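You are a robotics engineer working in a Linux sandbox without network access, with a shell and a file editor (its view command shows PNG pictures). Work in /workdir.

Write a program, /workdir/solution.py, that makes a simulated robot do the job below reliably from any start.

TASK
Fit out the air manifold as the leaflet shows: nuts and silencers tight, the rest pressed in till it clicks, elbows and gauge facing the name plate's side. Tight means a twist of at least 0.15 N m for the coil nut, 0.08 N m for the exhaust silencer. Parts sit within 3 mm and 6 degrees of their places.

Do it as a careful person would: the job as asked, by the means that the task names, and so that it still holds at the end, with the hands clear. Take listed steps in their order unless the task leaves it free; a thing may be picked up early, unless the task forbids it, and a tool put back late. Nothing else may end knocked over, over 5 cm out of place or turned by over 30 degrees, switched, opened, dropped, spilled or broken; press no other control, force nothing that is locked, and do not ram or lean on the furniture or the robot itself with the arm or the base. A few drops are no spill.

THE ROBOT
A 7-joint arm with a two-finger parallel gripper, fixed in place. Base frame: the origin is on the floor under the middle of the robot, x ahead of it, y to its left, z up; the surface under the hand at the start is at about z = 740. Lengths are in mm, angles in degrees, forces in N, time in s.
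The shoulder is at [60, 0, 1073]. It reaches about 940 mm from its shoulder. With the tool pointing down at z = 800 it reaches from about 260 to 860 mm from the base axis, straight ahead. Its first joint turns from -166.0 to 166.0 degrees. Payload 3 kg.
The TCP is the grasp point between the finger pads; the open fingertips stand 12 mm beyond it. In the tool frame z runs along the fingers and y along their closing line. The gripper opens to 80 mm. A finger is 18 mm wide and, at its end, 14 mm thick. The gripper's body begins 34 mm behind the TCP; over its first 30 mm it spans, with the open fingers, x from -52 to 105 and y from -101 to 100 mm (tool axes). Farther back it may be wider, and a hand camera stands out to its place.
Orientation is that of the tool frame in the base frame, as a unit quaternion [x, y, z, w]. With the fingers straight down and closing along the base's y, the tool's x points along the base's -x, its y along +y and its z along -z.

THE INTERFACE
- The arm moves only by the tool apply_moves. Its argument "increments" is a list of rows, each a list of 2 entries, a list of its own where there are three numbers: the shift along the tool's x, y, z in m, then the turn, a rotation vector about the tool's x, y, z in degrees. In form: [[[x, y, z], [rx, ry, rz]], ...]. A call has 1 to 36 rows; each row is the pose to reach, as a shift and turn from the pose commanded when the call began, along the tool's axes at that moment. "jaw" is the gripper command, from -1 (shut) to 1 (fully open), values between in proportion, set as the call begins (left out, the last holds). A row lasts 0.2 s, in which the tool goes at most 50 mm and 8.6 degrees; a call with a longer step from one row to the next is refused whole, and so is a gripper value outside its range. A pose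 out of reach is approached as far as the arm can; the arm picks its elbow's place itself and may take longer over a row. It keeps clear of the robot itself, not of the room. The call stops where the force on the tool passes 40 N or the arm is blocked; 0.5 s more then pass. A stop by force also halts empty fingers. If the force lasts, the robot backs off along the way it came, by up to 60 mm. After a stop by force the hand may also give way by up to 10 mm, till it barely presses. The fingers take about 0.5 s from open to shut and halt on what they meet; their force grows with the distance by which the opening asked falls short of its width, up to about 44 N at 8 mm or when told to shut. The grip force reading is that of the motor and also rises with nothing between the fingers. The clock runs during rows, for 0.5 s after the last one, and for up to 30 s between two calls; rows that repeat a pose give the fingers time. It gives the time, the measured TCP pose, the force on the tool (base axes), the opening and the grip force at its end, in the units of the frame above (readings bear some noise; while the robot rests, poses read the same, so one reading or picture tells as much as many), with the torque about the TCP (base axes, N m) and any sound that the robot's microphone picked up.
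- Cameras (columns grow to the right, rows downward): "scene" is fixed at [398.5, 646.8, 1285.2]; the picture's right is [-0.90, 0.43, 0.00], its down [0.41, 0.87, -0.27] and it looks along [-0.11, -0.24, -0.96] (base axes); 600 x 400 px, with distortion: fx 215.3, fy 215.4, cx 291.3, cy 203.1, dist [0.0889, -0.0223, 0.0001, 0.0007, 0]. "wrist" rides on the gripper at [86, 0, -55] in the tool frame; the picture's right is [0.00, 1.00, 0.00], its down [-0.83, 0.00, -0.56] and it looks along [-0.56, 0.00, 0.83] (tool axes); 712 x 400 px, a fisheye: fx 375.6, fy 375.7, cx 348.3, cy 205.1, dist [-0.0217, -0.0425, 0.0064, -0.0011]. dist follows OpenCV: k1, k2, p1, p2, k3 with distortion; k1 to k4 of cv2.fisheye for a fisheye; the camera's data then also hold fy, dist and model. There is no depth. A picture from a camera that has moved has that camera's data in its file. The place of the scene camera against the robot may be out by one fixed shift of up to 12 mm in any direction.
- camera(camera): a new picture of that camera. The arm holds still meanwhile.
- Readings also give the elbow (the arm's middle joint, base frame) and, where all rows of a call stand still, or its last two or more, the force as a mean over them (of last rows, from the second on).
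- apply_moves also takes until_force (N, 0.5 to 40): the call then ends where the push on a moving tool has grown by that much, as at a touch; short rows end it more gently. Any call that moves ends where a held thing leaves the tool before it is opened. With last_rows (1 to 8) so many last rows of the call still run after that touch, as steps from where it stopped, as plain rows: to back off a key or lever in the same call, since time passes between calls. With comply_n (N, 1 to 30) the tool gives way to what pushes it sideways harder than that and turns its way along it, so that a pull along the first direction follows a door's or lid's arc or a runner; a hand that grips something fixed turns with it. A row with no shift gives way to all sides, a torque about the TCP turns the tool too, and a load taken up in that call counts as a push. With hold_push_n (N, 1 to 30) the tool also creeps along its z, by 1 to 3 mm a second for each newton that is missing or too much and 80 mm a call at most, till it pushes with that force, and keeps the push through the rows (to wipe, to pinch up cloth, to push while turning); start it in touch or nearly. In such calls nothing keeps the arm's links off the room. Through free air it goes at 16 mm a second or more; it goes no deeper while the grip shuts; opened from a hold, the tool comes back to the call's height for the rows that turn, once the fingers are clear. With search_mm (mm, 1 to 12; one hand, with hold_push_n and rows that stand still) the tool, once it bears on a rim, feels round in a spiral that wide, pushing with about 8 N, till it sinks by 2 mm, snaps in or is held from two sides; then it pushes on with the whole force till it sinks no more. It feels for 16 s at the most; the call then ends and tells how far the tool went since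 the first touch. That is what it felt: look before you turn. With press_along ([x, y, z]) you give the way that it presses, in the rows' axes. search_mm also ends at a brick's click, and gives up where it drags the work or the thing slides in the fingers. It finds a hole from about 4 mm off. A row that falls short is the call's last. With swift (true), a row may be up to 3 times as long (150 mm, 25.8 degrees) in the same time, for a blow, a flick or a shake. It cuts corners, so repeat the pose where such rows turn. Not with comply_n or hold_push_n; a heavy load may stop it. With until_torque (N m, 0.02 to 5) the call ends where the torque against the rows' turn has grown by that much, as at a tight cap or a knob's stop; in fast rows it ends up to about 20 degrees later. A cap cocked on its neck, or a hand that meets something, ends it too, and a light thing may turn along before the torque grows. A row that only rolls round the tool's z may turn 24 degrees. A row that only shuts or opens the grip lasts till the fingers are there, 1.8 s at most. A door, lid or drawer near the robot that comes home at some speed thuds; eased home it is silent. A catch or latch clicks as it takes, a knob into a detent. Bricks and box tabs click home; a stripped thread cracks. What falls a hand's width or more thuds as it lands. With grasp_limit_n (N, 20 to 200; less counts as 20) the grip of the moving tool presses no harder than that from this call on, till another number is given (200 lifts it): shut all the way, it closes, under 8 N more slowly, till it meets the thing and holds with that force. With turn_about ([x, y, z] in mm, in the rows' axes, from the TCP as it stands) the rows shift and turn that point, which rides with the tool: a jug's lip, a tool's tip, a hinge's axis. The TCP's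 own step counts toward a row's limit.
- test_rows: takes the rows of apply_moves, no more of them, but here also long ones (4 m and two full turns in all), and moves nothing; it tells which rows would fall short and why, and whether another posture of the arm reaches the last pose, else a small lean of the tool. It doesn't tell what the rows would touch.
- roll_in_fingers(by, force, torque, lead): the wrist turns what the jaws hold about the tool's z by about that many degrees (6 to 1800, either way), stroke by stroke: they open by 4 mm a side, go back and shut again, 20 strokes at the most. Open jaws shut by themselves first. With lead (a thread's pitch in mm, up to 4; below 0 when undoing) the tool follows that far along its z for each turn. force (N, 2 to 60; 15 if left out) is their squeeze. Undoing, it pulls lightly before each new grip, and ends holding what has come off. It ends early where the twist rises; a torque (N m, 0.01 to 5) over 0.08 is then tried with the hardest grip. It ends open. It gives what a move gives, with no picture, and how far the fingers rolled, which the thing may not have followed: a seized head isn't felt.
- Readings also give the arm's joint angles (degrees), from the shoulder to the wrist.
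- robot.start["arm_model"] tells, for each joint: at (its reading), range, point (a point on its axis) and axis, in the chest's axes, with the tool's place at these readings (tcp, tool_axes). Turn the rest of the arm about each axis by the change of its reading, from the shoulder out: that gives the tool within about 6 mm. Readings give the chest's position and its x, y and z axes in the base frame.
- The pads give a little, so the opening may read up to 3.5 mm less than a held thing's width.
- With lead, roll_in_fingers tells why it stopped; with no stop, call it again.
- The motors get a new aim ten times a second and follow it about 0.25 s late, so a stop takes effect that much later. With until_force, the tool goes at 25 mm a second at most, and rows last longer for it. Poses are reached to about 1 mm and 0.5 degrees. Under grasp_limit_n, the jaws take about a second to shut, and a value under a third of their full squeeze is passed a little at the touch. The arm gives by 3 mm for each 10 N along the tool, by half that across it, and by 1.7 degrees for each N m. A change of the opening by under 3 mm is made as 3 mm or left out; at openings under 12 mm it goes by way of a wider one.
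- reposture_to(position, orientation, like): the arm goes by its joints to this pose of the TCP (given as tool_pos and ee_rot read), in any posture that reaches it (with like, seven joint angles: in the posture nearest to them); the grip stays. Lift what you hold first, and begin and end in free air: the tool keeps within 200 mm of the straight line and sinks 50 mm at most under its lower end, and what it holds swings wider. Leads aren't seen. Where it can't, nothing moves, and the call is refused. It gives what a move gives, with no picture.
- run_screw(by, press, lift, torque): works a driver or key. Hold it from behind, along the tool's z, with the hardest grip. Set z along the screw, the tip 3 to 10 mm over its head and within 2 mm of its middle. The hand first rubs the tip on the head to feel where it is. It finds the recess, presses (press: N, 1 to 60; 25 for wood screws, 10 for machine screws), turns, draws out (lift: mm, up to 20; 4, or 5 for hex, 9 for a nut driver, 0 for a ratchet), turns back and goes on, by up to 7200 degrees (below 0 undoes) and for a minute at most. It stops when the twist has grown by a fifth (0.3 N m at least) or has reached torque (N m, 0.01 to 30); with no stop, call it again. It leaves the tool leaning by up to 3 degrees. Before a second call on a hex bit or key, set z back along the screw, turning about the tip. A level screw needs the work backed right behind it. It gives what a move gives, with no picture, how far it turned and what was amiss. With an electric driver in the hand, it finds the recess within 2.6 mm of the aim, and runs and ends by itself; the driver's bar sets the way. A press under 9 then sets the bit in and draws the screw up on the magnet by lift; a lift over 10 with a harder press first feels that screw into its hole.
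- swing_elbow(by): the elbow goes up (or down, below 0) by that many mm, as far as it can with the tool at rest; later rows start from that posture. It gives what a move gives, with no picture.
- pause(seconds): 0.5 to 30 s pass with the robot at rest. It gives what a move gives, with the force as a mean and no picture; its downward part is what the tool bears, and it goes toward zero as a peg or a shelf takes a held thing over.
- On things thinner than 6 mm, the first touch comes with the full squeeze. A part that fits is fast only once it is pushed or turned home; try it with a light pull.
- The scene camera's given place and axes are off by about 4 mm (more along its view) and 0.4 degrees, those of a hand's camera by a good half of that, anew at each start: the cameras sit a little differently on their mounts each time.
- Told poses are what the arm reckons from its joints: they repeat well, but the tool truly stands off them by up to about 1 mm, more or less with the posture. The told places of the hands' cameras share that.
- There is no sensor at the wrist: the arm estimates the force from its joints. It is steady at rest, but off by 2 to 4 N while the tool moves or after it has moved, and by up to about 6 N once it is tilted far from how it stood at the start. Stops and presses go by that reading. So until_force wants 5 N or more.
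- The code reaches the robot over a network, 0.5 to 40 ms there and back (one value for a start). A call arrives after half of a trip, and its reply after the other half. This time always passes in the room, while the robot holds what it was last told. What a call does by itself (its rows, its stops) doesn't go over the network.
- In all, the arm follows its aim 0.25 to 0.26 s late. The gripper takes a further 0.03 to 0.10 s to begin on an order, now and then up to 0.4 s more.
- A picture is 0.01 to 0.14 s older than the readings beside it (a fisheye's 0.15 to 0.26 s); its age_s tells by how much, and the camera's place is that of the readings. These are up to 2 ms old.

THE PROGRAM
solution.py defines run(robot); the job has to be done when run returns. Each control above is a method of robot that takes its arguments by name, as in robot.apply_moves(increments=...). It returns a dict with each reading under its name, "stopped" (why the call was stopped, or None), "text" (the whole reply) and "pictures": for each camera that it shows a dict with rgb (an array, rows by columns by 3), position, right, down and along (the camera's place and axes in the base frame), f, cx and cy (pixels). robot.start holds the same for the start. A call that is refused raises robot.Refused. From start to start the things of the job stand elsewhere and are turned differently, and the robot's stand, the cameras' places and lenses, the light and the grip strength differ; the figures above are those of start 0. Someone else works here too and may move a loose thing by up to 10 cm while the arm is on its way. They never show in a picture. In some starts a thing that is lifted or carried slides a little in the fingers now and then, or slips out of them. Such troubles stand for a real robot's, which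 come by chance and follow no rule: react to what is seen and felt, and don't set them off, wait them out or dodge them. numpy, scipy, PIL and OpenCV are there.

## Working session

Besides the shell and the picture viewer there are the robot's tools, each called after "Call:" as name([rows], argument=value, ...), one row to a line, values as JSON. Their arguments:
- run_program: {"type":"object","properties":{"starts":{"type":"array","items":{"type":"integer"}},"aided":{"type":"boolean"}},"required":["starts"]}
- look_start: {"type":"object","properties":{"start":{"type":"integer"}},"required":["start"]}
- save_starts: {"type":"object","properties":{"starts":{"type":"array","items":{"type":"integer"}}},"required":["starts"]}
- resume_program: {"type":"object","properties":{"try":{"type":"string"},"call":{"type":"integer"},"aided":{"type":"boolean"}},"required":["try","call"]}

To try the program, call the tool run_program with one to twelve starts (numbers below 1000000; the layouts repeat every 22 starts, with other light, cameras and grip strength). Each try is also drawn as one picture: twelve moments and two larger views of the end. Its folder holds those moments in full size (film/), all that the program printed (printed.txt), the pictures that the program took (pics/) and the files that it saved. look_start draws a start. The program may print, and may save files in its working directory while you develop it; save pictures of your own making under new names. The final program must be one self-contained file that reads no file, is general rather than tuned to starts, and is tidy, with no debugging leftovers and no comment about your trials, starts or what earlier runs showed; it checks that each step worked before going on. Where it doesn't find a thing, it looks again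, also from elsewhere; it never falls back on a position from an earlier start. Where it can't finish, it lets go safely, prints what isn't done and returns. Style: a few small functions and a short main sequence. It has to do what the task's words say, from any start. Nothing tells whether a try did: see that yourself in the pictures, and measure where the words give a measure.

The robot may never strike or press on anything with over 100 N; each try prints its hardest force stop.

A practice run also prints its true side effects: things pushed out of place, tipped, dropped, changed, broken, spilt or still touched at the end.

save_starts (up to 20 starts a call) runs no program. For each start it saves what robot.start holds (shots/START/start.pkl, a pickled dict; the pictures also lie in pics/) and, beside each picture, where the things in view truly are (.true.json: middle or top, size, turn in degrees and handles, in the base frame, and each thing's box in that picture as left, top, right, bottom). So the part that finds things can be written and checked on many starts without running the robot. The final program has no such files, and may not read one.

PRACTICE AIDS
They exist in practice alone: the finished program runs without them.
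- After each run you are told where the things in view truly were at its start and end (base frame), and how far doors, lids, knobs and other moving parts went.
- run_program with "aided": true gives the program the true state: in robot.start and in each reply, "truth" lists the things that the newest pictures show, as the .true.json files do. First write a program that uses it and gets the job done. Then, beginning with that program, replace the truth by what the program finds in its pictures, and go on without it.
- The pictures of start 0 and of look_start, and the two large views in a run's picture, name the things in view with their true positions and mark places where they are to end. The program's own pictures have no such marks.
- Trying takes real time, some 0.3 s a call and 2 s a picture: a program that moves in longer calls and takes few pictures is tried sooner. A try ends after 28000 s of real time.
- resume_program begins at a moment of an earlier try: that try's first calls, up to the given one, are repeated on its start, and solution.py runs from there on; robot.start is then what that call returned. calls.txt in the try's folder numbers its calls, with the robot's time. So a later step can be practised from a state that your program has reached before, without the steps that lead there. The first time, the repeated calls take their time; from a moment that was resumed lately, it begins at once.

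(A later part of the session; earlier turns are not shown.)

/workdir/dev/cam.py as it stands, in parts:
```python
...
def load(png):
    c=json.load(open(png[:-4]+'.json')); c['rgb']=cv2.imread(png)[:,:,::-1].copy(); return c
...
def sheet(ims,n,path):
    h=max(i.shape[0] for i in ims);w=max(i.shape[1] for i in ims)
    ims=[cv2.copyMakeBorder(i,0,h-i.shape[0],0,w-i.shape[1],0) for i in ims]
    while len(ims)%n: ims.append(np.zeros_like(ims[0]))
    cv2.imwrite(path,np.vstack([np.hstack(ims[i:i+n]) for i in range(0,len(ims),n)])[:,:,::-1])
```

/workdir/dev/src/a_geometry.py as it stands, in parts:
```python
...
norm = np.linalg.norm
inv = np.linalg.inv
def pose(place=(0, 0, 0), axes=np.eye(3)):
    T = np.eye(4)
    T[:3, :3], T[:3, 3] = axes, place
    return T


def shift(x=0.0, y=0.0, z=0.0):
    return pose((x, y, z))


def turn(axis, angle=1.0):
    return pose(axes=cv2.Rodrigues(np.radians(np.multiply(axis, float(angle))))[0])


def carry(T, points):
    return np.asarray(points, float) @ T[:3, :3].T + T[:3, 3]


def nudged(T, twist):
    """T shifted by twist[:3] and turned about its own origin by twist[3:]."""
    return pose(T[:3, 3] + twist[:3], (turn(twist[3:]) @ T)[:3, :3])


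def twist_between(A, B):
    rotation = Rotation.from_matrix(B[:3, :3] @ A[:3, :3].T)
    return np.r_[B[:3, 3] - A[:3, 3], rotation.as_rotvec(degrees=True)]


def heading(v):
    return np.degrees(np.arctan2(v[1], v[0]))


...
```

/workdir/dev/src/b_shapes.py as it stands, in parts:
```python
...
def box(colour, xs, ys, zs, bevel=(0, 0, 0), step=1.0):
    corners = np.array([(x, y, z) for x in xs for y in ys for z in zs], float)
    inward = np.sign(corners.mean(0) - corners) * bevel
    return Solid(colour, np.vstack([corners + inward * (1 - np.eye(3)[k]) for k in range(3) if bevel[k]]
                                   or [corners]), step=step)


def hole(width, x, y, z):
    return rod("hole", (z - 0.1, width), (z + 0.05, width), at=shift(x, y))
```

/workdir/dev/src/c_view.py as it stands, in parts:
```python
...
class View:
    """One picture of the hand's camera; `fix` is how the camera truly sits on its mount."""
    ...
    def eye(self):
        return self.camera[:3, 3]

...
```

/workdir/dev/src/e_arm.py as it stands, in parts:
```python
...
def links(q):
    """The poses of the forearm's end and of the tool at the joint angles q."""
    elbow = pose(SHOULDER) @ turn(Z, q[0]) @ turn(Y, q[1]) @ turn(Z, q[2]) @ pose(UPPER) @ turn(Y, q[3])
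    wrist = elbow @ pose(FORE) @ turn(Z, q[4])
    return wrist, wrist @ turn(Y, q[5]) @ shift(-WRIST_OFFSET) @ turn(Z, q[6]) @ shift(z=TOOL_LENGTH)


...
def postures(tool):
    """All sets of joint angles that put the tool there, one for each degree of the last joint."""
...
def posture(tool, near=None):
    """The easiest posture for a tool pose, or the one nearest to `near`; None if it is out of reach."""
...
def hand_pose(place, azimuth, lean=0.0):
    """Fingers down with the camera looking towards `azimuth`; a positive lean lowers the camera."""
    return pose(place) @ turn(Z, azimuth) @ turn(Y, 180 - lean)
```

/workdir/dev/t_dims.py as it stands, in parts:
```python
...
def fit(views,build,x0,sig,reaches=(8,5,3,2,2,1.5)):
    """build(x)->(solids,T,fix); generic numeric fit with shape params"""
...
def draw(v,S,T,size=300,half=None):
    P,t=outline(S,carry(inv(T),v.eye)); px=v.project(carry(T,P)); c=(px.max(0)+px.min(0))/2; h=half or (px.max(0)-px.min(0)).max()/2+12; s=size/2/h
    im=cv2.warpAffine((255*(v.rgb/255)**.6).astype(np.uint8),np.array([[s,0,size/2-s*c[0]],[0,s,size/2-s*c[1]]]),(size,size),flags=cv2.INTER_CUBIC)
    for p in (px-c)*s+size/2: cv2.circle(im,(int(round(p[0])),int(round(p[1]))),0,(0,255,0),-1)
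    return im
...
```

```bash
cd /workdir/dev; cat > exp_lib.py <<'E'
import pickle
np.set_printoptions(precision=1,suppress=True,linewidth=200)
class A:
    def __init__(s,robot):
        s.r=robot; s.note(robot.start,'start'); s.aim=s.tool
    def note(s,o,tag):
        s.o=o; s.tool=pose(o['tool_pos'],Rotation.from_quat(o['ee_rot']).as_matrix()); s.q=np.array(o['joint angles'])
        extra=[l for l in o.get('text','').split('\n') if l.split(':')[0] not in ('t','tool_pos','ee_rot','force','ft_torque','finger_gap','finger_force','joint angles','elbow','chest position','chest axes','mean force')]
        print(tag,'t',o['t'],o['tool_pos'],'F',o['force'],'T',o['ft_torque'],'gap',o['finger_gap'],o['finger_force'],' | '.join(extra)[:400] if tag!='start' else '')
        return o
    def go(s,T,tag='go'):
        q=posture(T); assert q is not None,T
        s.note(s.r.reposture_to(position=T[:3,3].tolist(),orientation=Rotation.from_matrix(T[:3,:3]).as_quat().tolist(),like=q.tolist()),tag); s.aim=T
    def rows(s,Ts):
        out=[]
        for T in Ts:
            D=inv(s.aim)@T; out.append([(D[:3,3]/1000).tolist(),Rotation.from_matrix(D[:3,:3]).as_rotvec(degrees=True).tolist()])
        return out
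    def move(s,T,step=20,still=0,tag='move',**kw):
        tw=twist_between(s.aim,T); n=max(1,int(np.ceil(max(norm(tw[:3])/step,norm(tw[3:])/7))))
        o=s.note(s.r.apply_moves(increments=s.rows([nudged(s.aim,tw*(i+1)/n) for i in range(n)]+[T]*still),**kw),tag)
        s.aim=s.tool if o['stopped'] or 'hold_push_n' in kw else T
        return o
    def jaw(s,w,**kw): return s.move(s.aim,tag='jaw %g'%w,jaw=w/40-1,**kw)
    def pic(s,name):
        s.r.pause(seconds=.5); o=s.r.camera(camera='wrist'); pickle.dump(o,open(name+'.pkl','wb'))
        return o
    def truth(s,o,name):
        print('   truth',[(t['centre'],t['yaw'],t['tilt']) for t in o.get('truth',[]) if name in t['name'] and norm(np.array(t['centre'])-s.tool[:3,3])<90])
BLOCK=shift(565.2,119.6,774)@turn(Z,-90.4)
up=lambda T,h: shift(z=h)@T
def grasp(place,az,lean=0): return hand_pose(place,az,lean)
E
cat > e1.py <<'E'
def run(robot):
    a=A(robot)
    a.go(hand_pose((426,-309,900),27.7-90)); a.jaw(40)
    C=shift(426.25,-308.96,740)@turn(Z,27.73)
    G=hand_pose((0,0,24),-90)
    a.go(up(C@G,40)); a.truth(a.pic('coil_pre'),'coil')
    a.move(C@G,until_force=8); a.jaw(0); a.move(up(C@G,60)); a.truth(a.pic('coil_held'),'coil')
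    P=BLOCK@shift(0,14,0)
    a.go(up(C@G,140)); a.go(up(P@G,110)); a.move(up(P@G,48)); a.truth(a.pic('coil_hover'),'coil')
    a.move(up(P@G,-3),until_force=6,tag='down'); a.truth(a.pic('coil_down'),'coil')
    a.move(a.aim,still=8,hold_push_n=10,tag='push10')
    a.move(a.aim,still=8,hold_push_n=20,tag='push20')
    a.move(a.aim,still=8,hold_push_n=30,tag='push30')
    a.jaw(38); a.move(up(a.tool,70)); a.truth(a.pic('coil_done'),'coil')
    N=shift(477.14,200.9,740); G=hand_pose((0,0,14),180)
    a.go(up(N@G,120)); a.jaw(34); a.move(up(N@G,30)); a.truth(a.pic('nut_pre'),'nut')
    a.move(N@G,until_force=8); a.jaw(0); a.move(up(N@G,120)); a.truth(a.pic('nut_held'),'nut')
    P=BLOCK@shift(0,14,32); G=hand_pose((0,0,14),-90)
    a.go(up(P@G,60)); a.move(up(P@G,16)); a.truth(a.pic('nut_hover'),'nut')
    a.move(up(P@G,0),until_force=6,step=2,tag='down'); a.truth(a.pic('nut_down'),'nut')
    a.move(a.aim,still=8,hold_push_n=5,tag='push5')
    for k in range(8):
        a.note(robot.roll_in_fingers(by=360,lead=1.0,torque=0.2),'roll'); a.aim=a.tool; a.truth(a.pic('nut_roll%d'%k),'nut')
E
mk(){ cat src/a_geometry.py src/b_shapes.py src/c_view.py src/e_arm.py exp_lib.py $1 > ../solution.py; }; mk e1.py; echo 'cat src/a_geometry.py src/b_shapes.py src/c_view.py src/e_arm.py exp_lib.py $1 > ../solution.py' > mke.sh
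```

```text
(no output)
```

Call:
run_program(starts=[2], aided=true)

```text
start 2: the program ran to its end; ended at 240 s after 67 calls; force stops 0; side effects: none; picture: runs/009_start2/film.png
truly, at the start (base frame, mm): manifold block middle [565.0, 120.0, 777.0], turned -90.0 degrees; solenoid coil middle [320.0, 65.0, 756.0], turned -126.0 degrees; solenoid coil middle [360.0, -35.0, 756.0], turned -135.0 degrees; solenoid coil middle [419.0, -296.0, 756.0], turned 28.0 degrees; coil nut middle [477.0, 201.0, 746.0], turned 42.0 degrees; coil plug middle [743.0, -155.0, 753.0], turned -57.0 degrees; elbow fitting middle [331.0, 451.0, 747.0], turned -144.0 degrees; blanking cap middle [717.0, 446.0, 747.0], turned 129.0 degrees; coil nut middle [478.0, 141.0, 746.0], turned 112.0 degrees; coil plug middle [400.0, 85.0, 753.0], turned 44.0 degrees; elbow fitting middle [623.0, 316.0, 747.0], turned -129.0 degrees; blanking cap middle [286.0, 261.0, 747.0], turned -65.0 degrees; coil nut middle [662.0, -372.0, 746.0], turned -178.0 degrees; coil plug middle [348.0, -138.0, 753.0], turned -117.0 degrees; elbow fitting middle [690.0, 525.0, 747.0], turned 53.0 degrees; blanking cap middle [406.0, 303.0, 747.0], turned 68.0 degrees
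truly, at the end (base frame, mm): manifold block middle [565.0, 120.0, 777.0], turned -90.0 degrees; solenoid coil middle [320.0, 65.0, 756.0], turned -126.0 degrees; solenoid coil middle [360.0, -35.0, 756.0], turned -135.0 degrees; solenoid coil middle [594.0, 120.0, 790.0], turned -91.0 degrees; coil nut middle [579.0, 120.0, 812.0], turned 32.0 degrees; coil plug middle [743.0, -155.0, 753.0], turned -57.0 degrees; elbow fitting middle [331.0, 451.0, 747.0], turned -144.0 degrees; blanking cap middle [717.0, 446.0, 747.0], turned 129.0 degrees; coil nut middle [478.0, 141.0, 746.0], turned 112.0 degrees; coil plug middle [400.0, 85.0, 753.0], turned 44.0 degrees; elbow fitting middle [623.0, 316.0, 747.0], turned -129.0 degrees; blanking cap middle [286.0, 261.0, 747.0], turned -65.0 degrees; coil nut middle [662.0, -372.0, 746.0], turned -178.0 degrees; coil plug middle [348.0, -138.0, 753.0], turned -117.0 degrees; elbow fitting middle [690.0, 525.0, 747.0], turned 53.0 degrees; blanking cap middle [406.0, 303.0, 747.0], turned 68.0 degrees
p 21.6 39.8 joints allow a turn about the tool's z of: [320.0, -100.0]
move t 43.1 [477.2, 200.9, 874.6] F [-0.5, 0.5, 0.2] T [0.0, -0.14, 0.08] gap 21.6 39.7 joints allow a turn about the tool's z of: [280.0, -50.0]
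   truth [([477.0, 201.0, 866.0], 42.0, 0)]
go t 45.3 [579.1, 118.9, 879.6] F [0.3, -0.2, 0.1] T [0.09, 0.0, -0.08] gap 21.6 39.6 
move t 46.4 [579.5, 119.3, 835.8] F [1.2, 0.2, -0.1] T [0.08, 0.08, 0.01] gap 21.6 39.6 joints allow a turn about the tool's z of: [320.0, -80.0]
   truth [([579.0, 119.0, 828.0], 42.0, 0)]
down t 49.0 [579.1, 119.8, 827.5] F [0.5, -1.1, 0.5] T [0.18, -0.06, 0.04] gap 21.6 40.2 joints allow a turn about the tool's z of: [330.0, -80.0] | stopped in row 6: the force on the tool changed by as much as was asked; the commanded pose now lies on the row's line, as far along as the tool got
   truth [([579.0, 120.0, 819.0], 42.0, 0)]
push5 t 52.4 [579.1, 119.8, 827.5] F [-1.2, -1.5, 4.8] T [0.22, -0.03, 0.03] gap 21.6 39.9 joints allow a turn about the tool's z of: [330.0, -80.0]
roll t 70.7 [579.0, 119.6, 826.8] F [-1.0, 0.7, 1.8] T [0.06, -0.1, -0.08] gap 35.0 0.0 fingers rolled: 360.0 | strokes: 3
   truth [([579.0, 120.0, 818.0], 42.0, 0)]
roll t 99.8 [579.1, 119.7, 825.3] F [-0.7, -0.8, 1.3] T [0.16, -0.19, -0.08] gap 34.7 0.1 fingers rolled: 360.0 | strokes: 4
   truth [([579.0, 120.0, 817.0], 43.0, 0)]
roll t 128.3 [579.2, 119.6, 824.1] F [-1.2, -0.7, 0.2] T [0.22, -0.25, -0.06] gap 35.0 0.0 fingers rolled: 360.0 | strokes: 4
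   truth [([579.0, 120.0, 816.0], 44.0, 0)]
roll t 156.7 [579.4, 119.6, 823.2] F [0.7, 0.4, 0.4] T [-0.03, -0.04, 0.04] gap 35.0 0.1 fingers rolled: 360.0 | strokes: 4
   truth [([579.0, 120.0, 814.0], 44.0, 0)]
roll t 185.5 [578.6, 119.8, 822.1] F [-0.1, 0.3, 1.2] T [0.09, -0.19, -0.09] gap 35.0 0.1 fingers rolled: 360.0 | strokes: 4
   truth [([579.0, 120.0, 813.0], 43.0, 0)]
roll t 214.0 [578.4, 119.9, 821.6] F [-0.6, 0.2, 0.7] T [0.05, -0.12, -0.1] gap 35.0 0.0 fingers rolled: 360.0 | strokes: 4
   truth [([579.0, 120.0, 812.0], 43.0, 0)]
roll t 226.5 [578.9, 119.8, 821.5] F [-0.3, -0.7, 0.4] T [0.17, -0.02, -0.01] gap 35.0 0.1 fingers rolled: 2.0 | strokes: 2 | stopped: the twist at the wrist rose to the torque asked for
   truth [([579.0, 120.0, 812.0], 32.0, 0)]
roll t 238.9 [579.0, 119.8, 821.6] F [-0.5, 0.2, 0.5] T [0.09, -0.2, -0.08] gap 35.0 0.1 fingers rolled: 0.0 | strokes: 2 | stopped: the twist at the wrist rose to the torque asked for
   truth [([579.0, 120.0, 812.0], 32.0, 0)]
```

```bash
cd /workdir; cut -c1-260 runs/009_start2/printed.txt | sed 's/joints allow a turn[^]]*]//' | head -32; cd dev; python -c "
from cam import *
ims=[pickle.load(open(f'../runs/009_start2/{n}.pkl','rb'))['pictures']['wrist']['rgb'] for n in 'coil_pre coil_held coil_hover coil_done nut_pre nut_held nut_hover nut_down nut_roll7'.split()]
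sheet(ims,3,'/tmp/a.png')"
```

```text
start t 0.0 [362.8, -123.0, 1085.0] F [0.0, 0.0, 0.0] T [0.0, 0.0, 0.0] gap 80.1 0.0 
go t 2.1 [426.2, -309.7, 899.3] F [-0.1, 0.3, 0.4] T [0.07, -0.07, 0.08] gap 80.1 0.1 
jaw 40 t 3.0 [426.2, -309.6, 899.4] F [-0.3, 0.5, 0.5] T [0.01, -0.12, 0.02] gap 40.0 0.2 
go t 4.1 [426.7, -308.9, 804.1] F [0.4, 0.8, 1.3] T [-0.09, 0.0, -0.12] gap 40.0 0.1 
   truth [([419.0, -296.0, 756.0], 28.0, 0)]
move t 7.2 [426.3, -309.3, 763.6] F [-0.5, 0.4, 0.2] T [-0.1, -0.09, -0.05] gap 40.0 0.1 
jaw 0 t 8.1 [426.3, -309.2, 763.6] F [-0.5, 0.6, 0.2] T [-0.14, -0.1, -0.04] gap 28.0 39.9 
move t 9.2 [425.9, -308.5, 823.8] F [0.7, -0.5, -1.2] T [0.18, 0.05, -0.18] gap 28.0 40.1 
   truth [([419.0, -295.0, 816.0], 28.0, 0)]
go t 11.3 [426.1, -308.7, 903.9] F [-0.4, -0.5, 0.0] T [-0.01, -0.15, -0.18] gap 28.0 40.1 
go t 16.4 [579.2, 119.8, 907.7] F [-1.0, -0.4, -0.7] T [0.16, -0.21, -0.06] gap 28.0 40.1 
move t 17.7 [579.2, 119.3, 846.0] F [-0.5, -0.6, 0.5] T [0.2, -0.08, -0.13] gap 28.0 40.0 
   truth [([594.0, 119.0, 839.0], -91.0, 0)]
down t 21.6 [579.6, 119.8, 797.2] F [-0.5, 0.5, 0.2] T [0.08, -0.03, -0.02] gap 28.0 39.8  | stopped in row 3: the force on the tool changed by as much as was asked; the commanded pose now lies on the ro
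   truth [([594.0, 120.0, 790.0], -91.0, 0)]
push10 t 24.9 [579.6, 119.9, 797.2] F [-4.3, -0.6, 10.3] T [-0.13, 0.08, 0.07] gap 28.0 40.2 
push20 t 27.2 [579.7, 119.9, 797.1] F [-3.1, 0.5, 17.5] T [0.12, 0.3, -0.05] gap 28.0 39.4 
push30 t 29.5 [579.7, 119.9, 796.9] F [-10.7, -0.5, 29.9] T [0.11, -0.33, -0.02] gap 28.0 39.9 
jaw 38 t 31.4 [579.8, 119.8, 796.7] F [-2.2, 0.3, -1.6] T [-0.06, -0.17, -0.03] gap 38.1 0.1 
move t 32.7 [579.6, 119.2, 853.5] F [1.2, -2.1, 0.8] T [0.29, -0.01, -0.07] gap 38.1 0.1 
   truth [([594.0, 120.0, 790.0], -91.0, 0)]
go t 35.0 [477.3, 201.1, 874.3] F [-0.2, 0.5, -0.5] T [0.02, -0.13, -0.08] gap 38.1 0.0 
jaw 34 t 36.3 [477.4, 201.1, 874.3] F [-0.2, 0.5, -0.5] T [0.02, -0.13, -0.08] gap 33.9 0.1 
move t 37.8 [477.1, 200.7, 784.0] F [-0.4, 0.5, 0.8] T [0.06, -0.06, 0.07] gap 33.9 0.0 
   truth [([477.0, 201.0, 746.0], 42.0, 0), ([478.0, 141.0, 746.0], 112.0, 0)]
move t 40.5 [477.1, 201.4, 753.5] F [-0.8, 0.0, 1.6] T [0.08, -0.25, -0.03] gap 33.9 0.1 
jaw 0 t 41.4 [477.1, 201.5, 753.6] F [-0.9, 0.2, 1.6] T [0.08, -0.26, -0.03] gap 21.6 39.8 
move t 43.1 [477.2, 200.9, 874.6] F [-0.5, 0.5, 0.2] T [0.0, -0.14, 0.08] gap 21.6 39.7 
   truth [([477.0, 201.0, 866.0], 42.0, 0)]
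go t 45.3 [579.1, 118.9, 879.6] F [0.3, -0.2, 0.1] T [0.09, 0.0, -0.08] gap 21.6 39.6 
move t 46.4 [579.5, 119.3, 835.8] F [1.2, 0.2, -0.1] T [0.08, 0.08, 0.01] gap 21.6 39.6 
   truth [([579.0, 119.0, 828.0], 42.0, 0)]
```

View /tmp/a.png

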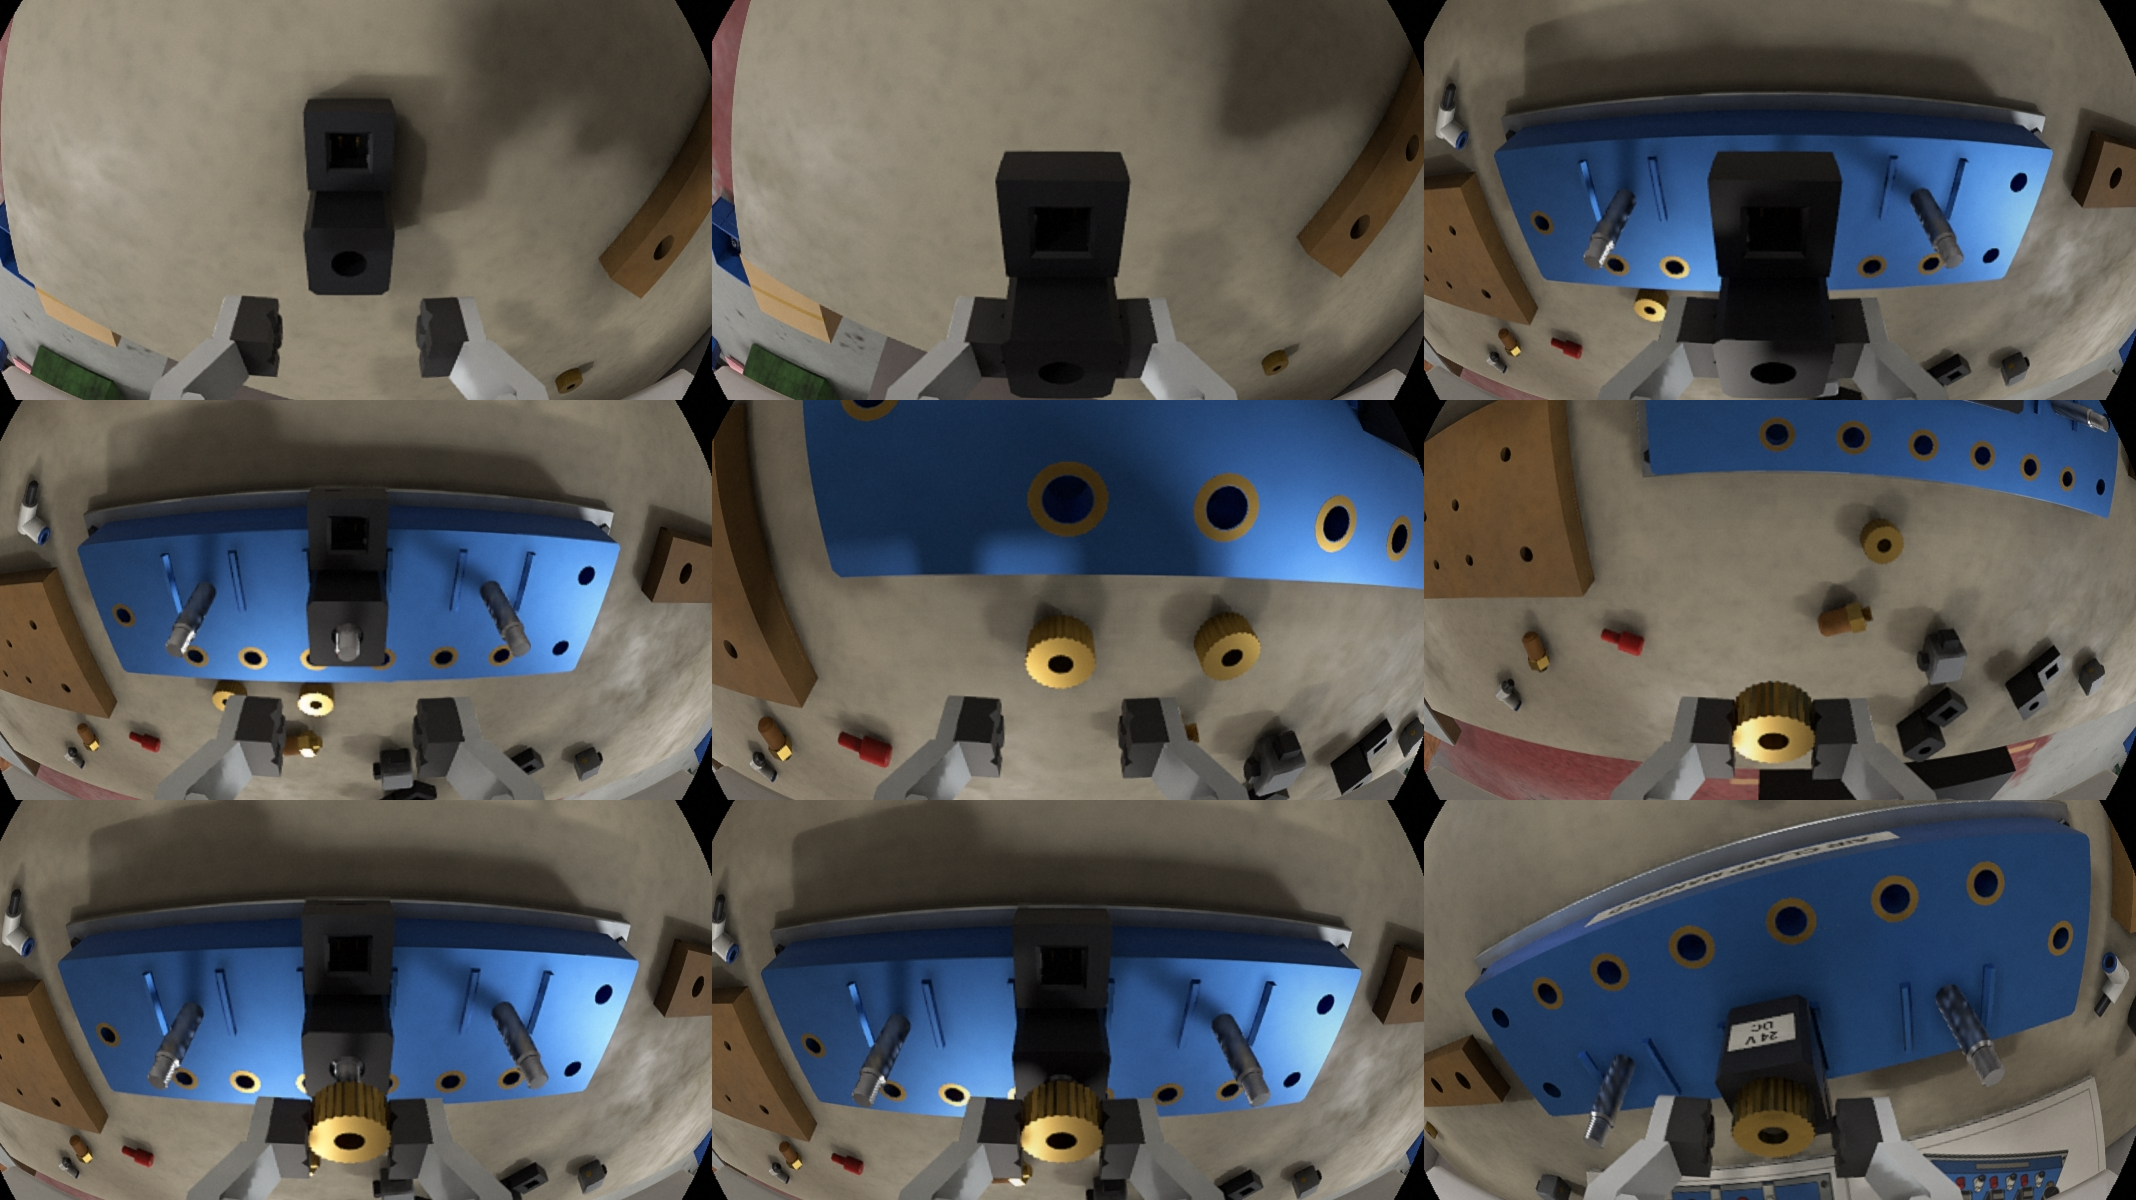

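```bash
cd /workdir/dev
cat > t_rack.py <<'E'
from t_dims import *
FIX=nudged(np.eye(4),np.array([.1,3.2,.15,-.01,-.01,-.36]))
import glob
def VV(n,ks=range(5)): return [View(pickle.load(open(f'../runs/007_start2/{n}{k}.pkl','rb'))['pictures']['wrist'],FIX) for k in ks]
V=VV('rack')
H=[(-85,-34),(-35,-34),(15,-34),(-85,8),(-35,8),(15,8),(75,29),(-60,47),(75,-35)]
def mk(x):
    S=[box('wood',(-x[3]/2,x[3]/2),(-x[4]/2,x[4]/2),(0,x[5]))]+[hole(x[6] if i<7 else x[7],x[8+2*i],x[9+2*i],x[5]) for i in range(9)]
    return S,shift(x[0],x[1],740)@turn(Z,x[2]),FIX
x=fit(V,mk,[515,425,-90,220,130,20,8.6,10.3]+list(np.ravel(H)),[3,3,3,3,3,2,1,1]+[3]*18)
print(x); S,T,_=mk(x); ims=[draw(v,S,T,600) for v in V]
V=VV('rack2')
def mk(x):
    S=[box('wood',(-x[3]/2,x[3]/2),(-x[4]/2,x[4]/2),(0,x[5]))]+[hole(x[6],x[7+2*i],x[8+2*i],x[5]) for i in range(3)]
    return S,shift(x[0],x[1],740)@turn(Z,x[2]),FIX
x=fit(V,mk,[580,-177,-90,186,49,14,16.5,-60,0,0,0,60,0],[3,3,3,3,3,2,1]+[3]*6,reaches=(14,10,8,5,3,2,2,1.5))
print(x); S,T,_=mk(x); ims+=[draw(v,S,T,600) for v in V]
sheet(ims[:3]+ims[5:8],3,'/tmp/a.png')
E
python t_rack.py
```

```text
rms 0.2 inl 0.47
[514.85 424.84 -90.08 220.43 130.41  19.42   7.71   9.55 -85.18 -34.06 -35.26 -34.23  15.02 -34.23 -85.19   7.87 -35.18   8.08  14.96   8.01  75.17
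  30.04 -60.16  48.03  75.23 -34.19]
rms 0.2 inl 0.48
[ 584.88 -179.99  -90.09  189.93   50.18   16.01   16.73  -62.12   -0.13   -0.01   -0.17   62.09   -0.15]
```

View /tmp/a.png

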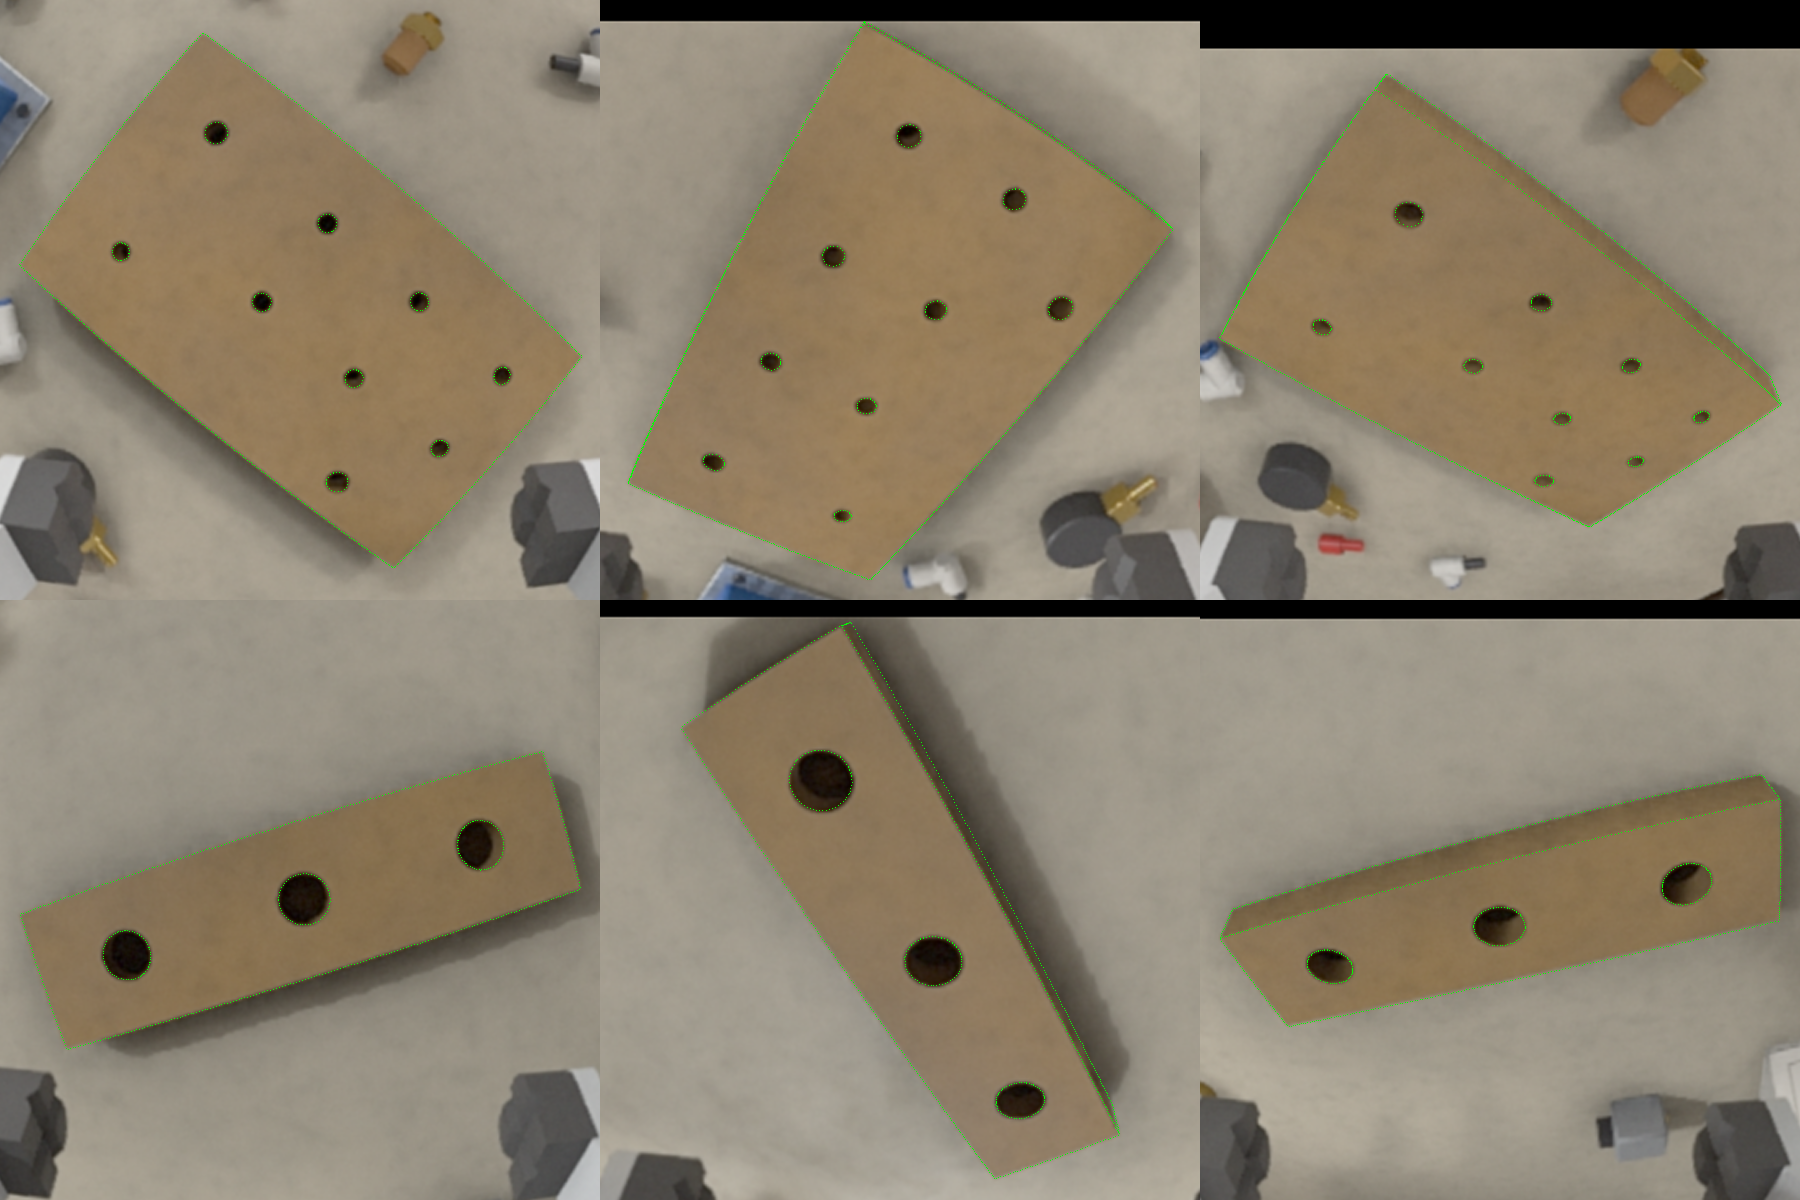

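```bash
cd /workdir/dev; python -c "
from cam import *
ims=[pickle.load(open(f'../runs/009_start2/{n}.pkl','rb'))['pictures']['wrist']['rgb'] for n in 'coil_pre nut_pre nut_held coil_held'.split()]
ims=[cv2.resize((255*(i[270:400,200:500]/255)**.6).astype(np.uint8),None,fx=3,fy=3,interpolation=cv2.INTER_CUBIC) for i in ims]
sheet(ims,2,'/tmp/a.png')"
```

```text
(no output)
```

View /tmp/a.png

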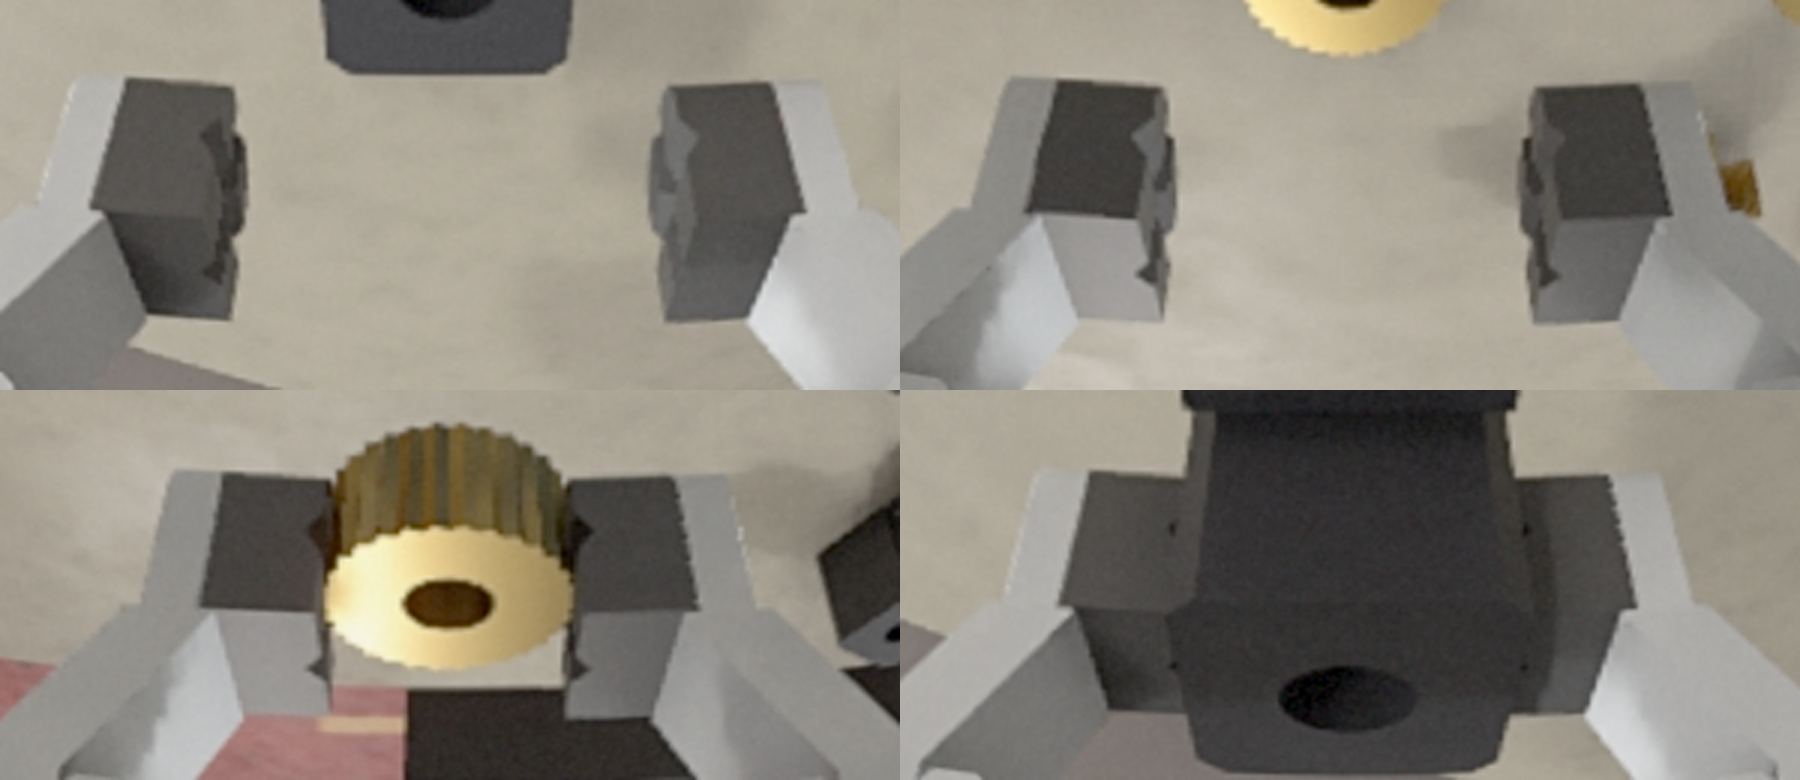

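```bash
cd /workdir/dev; cat >> exp_lib.py <<'E'
RACK=shift(514.9,424.9,760)@turn(Z,-90.05); PRACK=shift(584.9,-180,756)@turn(Z,-90.05)
def lying(x,y,z,h,tip=0): return shift(x,y,z)@turn(Z,h)@turn(Y,90+tip)
def tilted_pick(P,point,lean,height):
    """tool pose with the pad's middle over a point of the part, camera down on the head's side"""
    T=hand_pose(carry(P,point),heading(P[:3,2])+180,lean); T[2,3]=740+height; return T@shift(z=-3)
def placed(H,G,az):
    """part upright on H, hand leaning toward az"""
    P=pose(H[:3,3]); return P@turn(Z,az-heading(-(P@G)[:3,2]))
def low(T):
    w,_=links(posture(T)); return posture(T),w[:3,3]
E
cat > e2.py <<'E'
def stand(a,name,P,point,height,width,H,az,stem,drop,lean=25):
    T=tilted_pick(P,point,lean,height); G=inv(P)@T
    a.go(up(T,120)); a.jaw(width+12); a.move(up(T,25)); a.pic(name+'_pre')
    a.move(T,until_force=8); a.jaw(0); a.move(up(T,120)); a.truth(a.pic(name+'_held'),name)
    Q=placed(H,G,az); print(low(Q@G))
    a.go(up(Q@G,140)); a.move(up(Q@G,stem+5)); a.truth(a.pic(name+'_hover'),name)
    o=a.move(up(Q@G,drop),until_force=6,step=3,tag='down'); a.truth(a.pic(name+'_down'),name)
    a.jaw(width+10); a.move(up(a.aim,100)); a.truth(a.pic(name+'_stood'),name)
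    return Q
def fit_in(a,name,Q,G,width,P,stem):
    a.go(up(Q@G,120)); a.jaw(width+12); a.move(up(Q@G,35)); a.truth(a.pic(name+'_pre2'),name)
    a.move(Q@G,until_force=8); a.jaw(0); a.move(up(Q@G,120)); a.truth(a.pic(name+'_held2'),name)
    a.go(up(P@G,100)); a.move(up(P@G,stem+5)); a.truth(a.pic(name+'_hover2'),name)
    a.move(up(P@G,-2),until_force=6,step=3,tag='down'); print('   above seat',a.tool[2,3]-(P@G)[2,3]); a.truth(a.pic(name+'_down2'),name)
def press(a,name,width):
    for f in (8,14,20,26,30): a.move(a.aim,still=8,hold_push_n=f,tag='push%d'%f)
    a.truth(a.pic(name+'_pressed'),name)
    a.jaw(width+6); a.move(up(a.tool,90)); a.truth(a.pic(name+'_done'),name)
def run(robot):
    a=A(robot); a.go(hand_pose((400,200,950),20))
    Q=stand(a,'cap',lying(406.46,304.31,747,248.8),(0,0,10),13.5,14,RACK@shift(-85,-34),225,14,4)
    fit_in(a,'cap',pose(Q[:3,3]),hand_pose((0,0,15),0),14,BLOCK@shift(80,-26)@turn(Z,90),14); press(a,'cap',14)
    P=lying(379.79,385.94,749.33,1.9,3.41); T=tilted_pick(P,(0,0,18),0,11.5); G=inv(P)@T
    a.go(up(T,120)); a.jaw(30); a.move(up(T,25)); a.move(T,until_force=8); a.jaw(0); a.move(up(T,60))
    P=lying(380,600,749.33,240,3.41); a.go(up(P@G,60)); a.move(up(P@G,.5),until_force=6); a.jaw(30); a.move(up(a.aim,40)); a.truth(a.pic('sil_moved'),'sil')
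    Q=stand(a,'sil',P,(0,0,18),13.5,15,RACK@shift(75,-34),215,5,0.5,28)
    fit_in(a,'sil',pose(Q[:3,3]),hand_pose((0,0,22),0),15,BLOCK@shift(117,-23)@turn(Z,90),5)
    a.move(a.aim,still=8,hold_push_n=5,tag='push5')
    for k in range(6):
        a.note(robot.roll_in_fingers(by=360,lead=1.0,torque=0.12),'roll'); a.aim=a.tool; a.truth(a.pic('sil_roll%d'%k),'sil')
    a.move(up(a.tool,90))
E
sh mke.sh e2.py
```

```text
(no output)
```

Call:
run_program(starts=[2], aided=true)

```text
start 2: the program crashed; ended at 14 s after 11 calls; force stops 0; side effects: air blank2 is still touched; picture: runs/010_start2/film.png
truly, at the start (base frame, mm): manifold block middle [565.0, 120.0, 777.0], turned -90.0 degrees; solenoid coil middle [320.0, 65.0, 756.0], turned -126.0 degrees; solenoid coil middle [360.0, -35.0, 756.0], turned -135.0 degrees; solenoid coil middle [419.0, -296.0, 756.0], turned 28.0 degrees; coil nut middle [477.0, 201.0, 746.0], turned 42.0 degrees; coil plug middle [743.0, -155.0, 753.0], turned -57.0 degrees; elbow fitting middle [331.0, 451.0, 747.0], turned -144.0 degrees; blanking cap middle [717.0, 446.0, 747.0], turned 129.0 degrees; coil nut middle [478.0, 141.0, 746.0], turned 112.0 degrees; coil plug middle [400.0, 85.0, 753.0], turned 44.0 degrees; elbow fitting middle [623.0, 316.0, 747.0], turned -129.0 degrees; blanking cap middle [286.0, 261.0, 747.0], turned -65.0 degrees; coil nut middle [662.0, -372.0, 746.0], turned -178.0 degrees; coil plug middle [348.0, -138.0, 753.0], turned -117.0 degrees; elbow fitting middle [690.0, 525.0, 747.0], turned 53.0 degrees; blanking cap middle [406.0, 303.0, 747.0], turned 68.0 degrees
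truly, at the end (base frame, mm): manifold block middle [565.0, 120.0, 777.0], turned -90.0 degrees; coil nut middle [477.0, 201.0, 746.0], turned 42.0 degrees; coil plug middle [743.0, -155.0, 753.0], turned -57.0 degrees; elbow fitting middle [331.0, 451.0, 747.0], turned -144.0 degrees; blanking cap middle [717.0, 446.0, 747.0], turned 129.0 degrees; coil nut middle [478.0, 141.0, 746.0], turned 112.0 degrees; elbow fitting middle [623.0, 316.0, 747.0], turned -129.0 degrees; blanking cap middle [286.0, 261.0, 747.0], turned -65.0 degrees; coil nut middle [662.0, -372.0, 746.0], turned -178.0 degrees; coil plug middle [348.0, -138.0, 753.0], turned -117.0 degrees; elbow fitting middle [690.0, 525.0, 747.0], turned 53.0 degrees; blanking cap middle [406.0, 303.0, 867.0], turned -22.0 degrees; pressure gauge middle [666.0, 402.0, 750.0], turned -13.0 degrees; exhaust silencer middle [426.0, 156.0, 748.0], turned 111.0 degrees; exhaust silencer middle [391.0, 386.0, 748.0], turned 2.0 degrees; fittings rack middle [515.0, 425.0, 750.0], turned -90.0 degrees
start t 0.0 [362.8, -123.0, 1085.0] F [0.0, 0.0, 0.0] T [0.0, 0.0, 0.0] gap 80.1 0.0 
go t 1.8 [400.2, 200.1, 950.1] F [-0.7, 0.2, 0.8] T [0.02, -0.15, -0.05] gap 80.1 0.1 
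go t 5.0 [402.6, 293.8, 876.5] F [0.2, -0.2, 2.3] T [0.04, -0.03, 0.03] gap 80.1 0.1 
jaw 26 t 6.0 [402.6, 293.6, 876.5] F [0.2, -0.2, 2.4] T [0.03, -0.02, 0.03] gap 25.8 0.2 joints allow a turn about the tool's z of: [210.0, -110.0]
move t 7.5 [402.3, 293.2, 781.6] F [-0.7, 0.2, 1.7] T [-0.02, -0.19, 0.08] gap 25.8 0.0 joints allow a turn about the tool's z of: [320.0, -80.0]
move t 10.0 [402.5, 293.9, 756.2] F [-0.7, 0.9, 2.2] T [-0.17, -0.21, 0.0] gap 25.8 0.0 joints allow a turn about the tool's z of: [320.0, -70.0]
jaw 0 t 10.9 [402.4, 293.8, 756.1] F [-0.7, 0.9, 2.2] T [-0.16, -0.21, 0.0] gap 12.6 40.6 joints allow a turn about the tool's z of: [320.0, -70.0]
move t 12.7 [402.1, 293.6, 875.9] F [0.2, -0.1, 1.4] T [0.13, 0.01, -0.01] gap 12.6 39.9 joints allow a turn about the tool's z of: [210.0, -110.0]
   truth [([406.0, 303.0, 867.0], -22.0, 90)]
Traceback (most recent call last):
  File "solution.py", line 311, in run
    Q=stand(a,'cap',lying(406.46,304.31,747,248.8),(0,0,10),13.5,14,RACK@shift(-85,-34),225,14,4)
  File "solution.py", line 295, in stand
    Q=placed(H,G,az); print(low(Q@G))
                            ~~~^^^^^
  File "solution.py", line 290, in low
    w,_=links(posture(T)); return posture(T),w[:3,3]
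        ~~~~~^^^^^^^^^^^^
  File "solution.py", line 191, in links
    elbow = pose(SHOULDER) @ turn(Z, q[0]) @ turn(Y, q[1]) @ turn(Z, q[2]) @ pose(UPPER) @ turn(Y, q[3])
                                     ~^^^
TypeError: 'NoneType' object is not subscriptable
```

```bash
cd /workdir/dev; cat > t_map.py <<'E'
for f in ('a_geometry','b_shapes','c_view','e_arm'): exec(open(f'src/{f}.py').read())
np.set_printoptions(precision=0,suppress=True,linewidth=200)
print(posture(hand_pose((650,0,776),180,-45)),posture(hand_pose((650,0,776),180,-55)),posture(hand_pose((650,0,776),0,40)),posture(hand_pose((650,0,776),0,0)))
for lean in (-65,-60,-55,-50,-45,40,25):
    print('lean',lean,'  rows r, columns = direction the hand leans to (180 = to robot) 0..345')
    for r in range(300,900,50):
        s=''
        for d in range(0,360,15):
            T=hand_pose((60+r,0,776),d if lean<0 else d+180,lean); q=postures(T); q1=q[abs(q[:,2])<75]
            s+='#' if len(q1) else '+' if len(q) else '.'
        print(r,s)
E
python t_map.py
```

```text
[ -51.   50.   45.  120. -153.   26.  -60.] None [  41.   44.  -35.  117.  147.   17. -122.] [  0.  35.   0. 117.   0.  28.   0.]
lean -65   rows r, columns = direction the hand leans to (180 = to robot) 0..345
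300 ########################
350 ########################
400 ########################
450 ############.###########
500 ############.###########
550 ############.###########
600 ...#########.#########..
650 ....########.########...
700 .....#######.#######....
750 ......######.######.....
800 .......#####.#####......
850 .........#######........
lean -60   rows r, columns = direction the hand leans to (180 = to robot) 0..345
300 ########################
350 ########################
400 ############.###########
450 ############.###########
500 ############.###########
550 ############.###########
600 ...#########.#########..
650 ....########.########...
700 .....#######.#######....
750 ......######.######.....
800 .......###########......
850 .........#######........
lean -55   rows r, columns = direction the hand leans to (180 = to robot) 0..345
300 ############.###########
350 ############.###########
400 ############.###########
450 ############.###########
500 ############.###########
550 ############.###########
600 ..##########.##########.
650 ....########.########...
700 .....###############....
750 ......#############.....
800 .......###########......
850 ........#########.......
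lean -50   rows r, columns = direction the hand leans to (180 = to robot) 0..345
300 ############.###########
350 ############.###########
400 ############.###########
450 ############.###########
500 ############.###########
550 ########################
600 ########################
650 ...###################..
700 .....###############....
750 ......#############.....
800 .......###########......
850 .........#######........
lean -45   rows r, columns = direction the hand leans to (180 = to robot) 0..345
300 ############.###########
350 ############.###########
400 ############.###########
450 ########################
500 ########################
550 ########################
600 ########################
650 ...###################..
700 ....#################...
750 ......#############.....
800 .......###########......
850 .........#######........
lean 40   rows r, columns = direction the hand leans to (180 = to robot) 0..345
300 ############.###########
350 ############.###########
400 ########################
450 ########################
500 ########################
550 ########################
600 ########################
650 .#######################
700 ....#################...
750 ......#############.....
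800 .......###########......
850 .........#######........
lean 25   rows r, columns = direction the hand leans to (180 = to robot) 0..345
300 ########################
350 ########################
400 ########################
450 ########################
500 ########################
550 ########################
600 ########################
650 ########################
700 ########################
750 ....+################...
800 .......###########......
850 .........#######........
```

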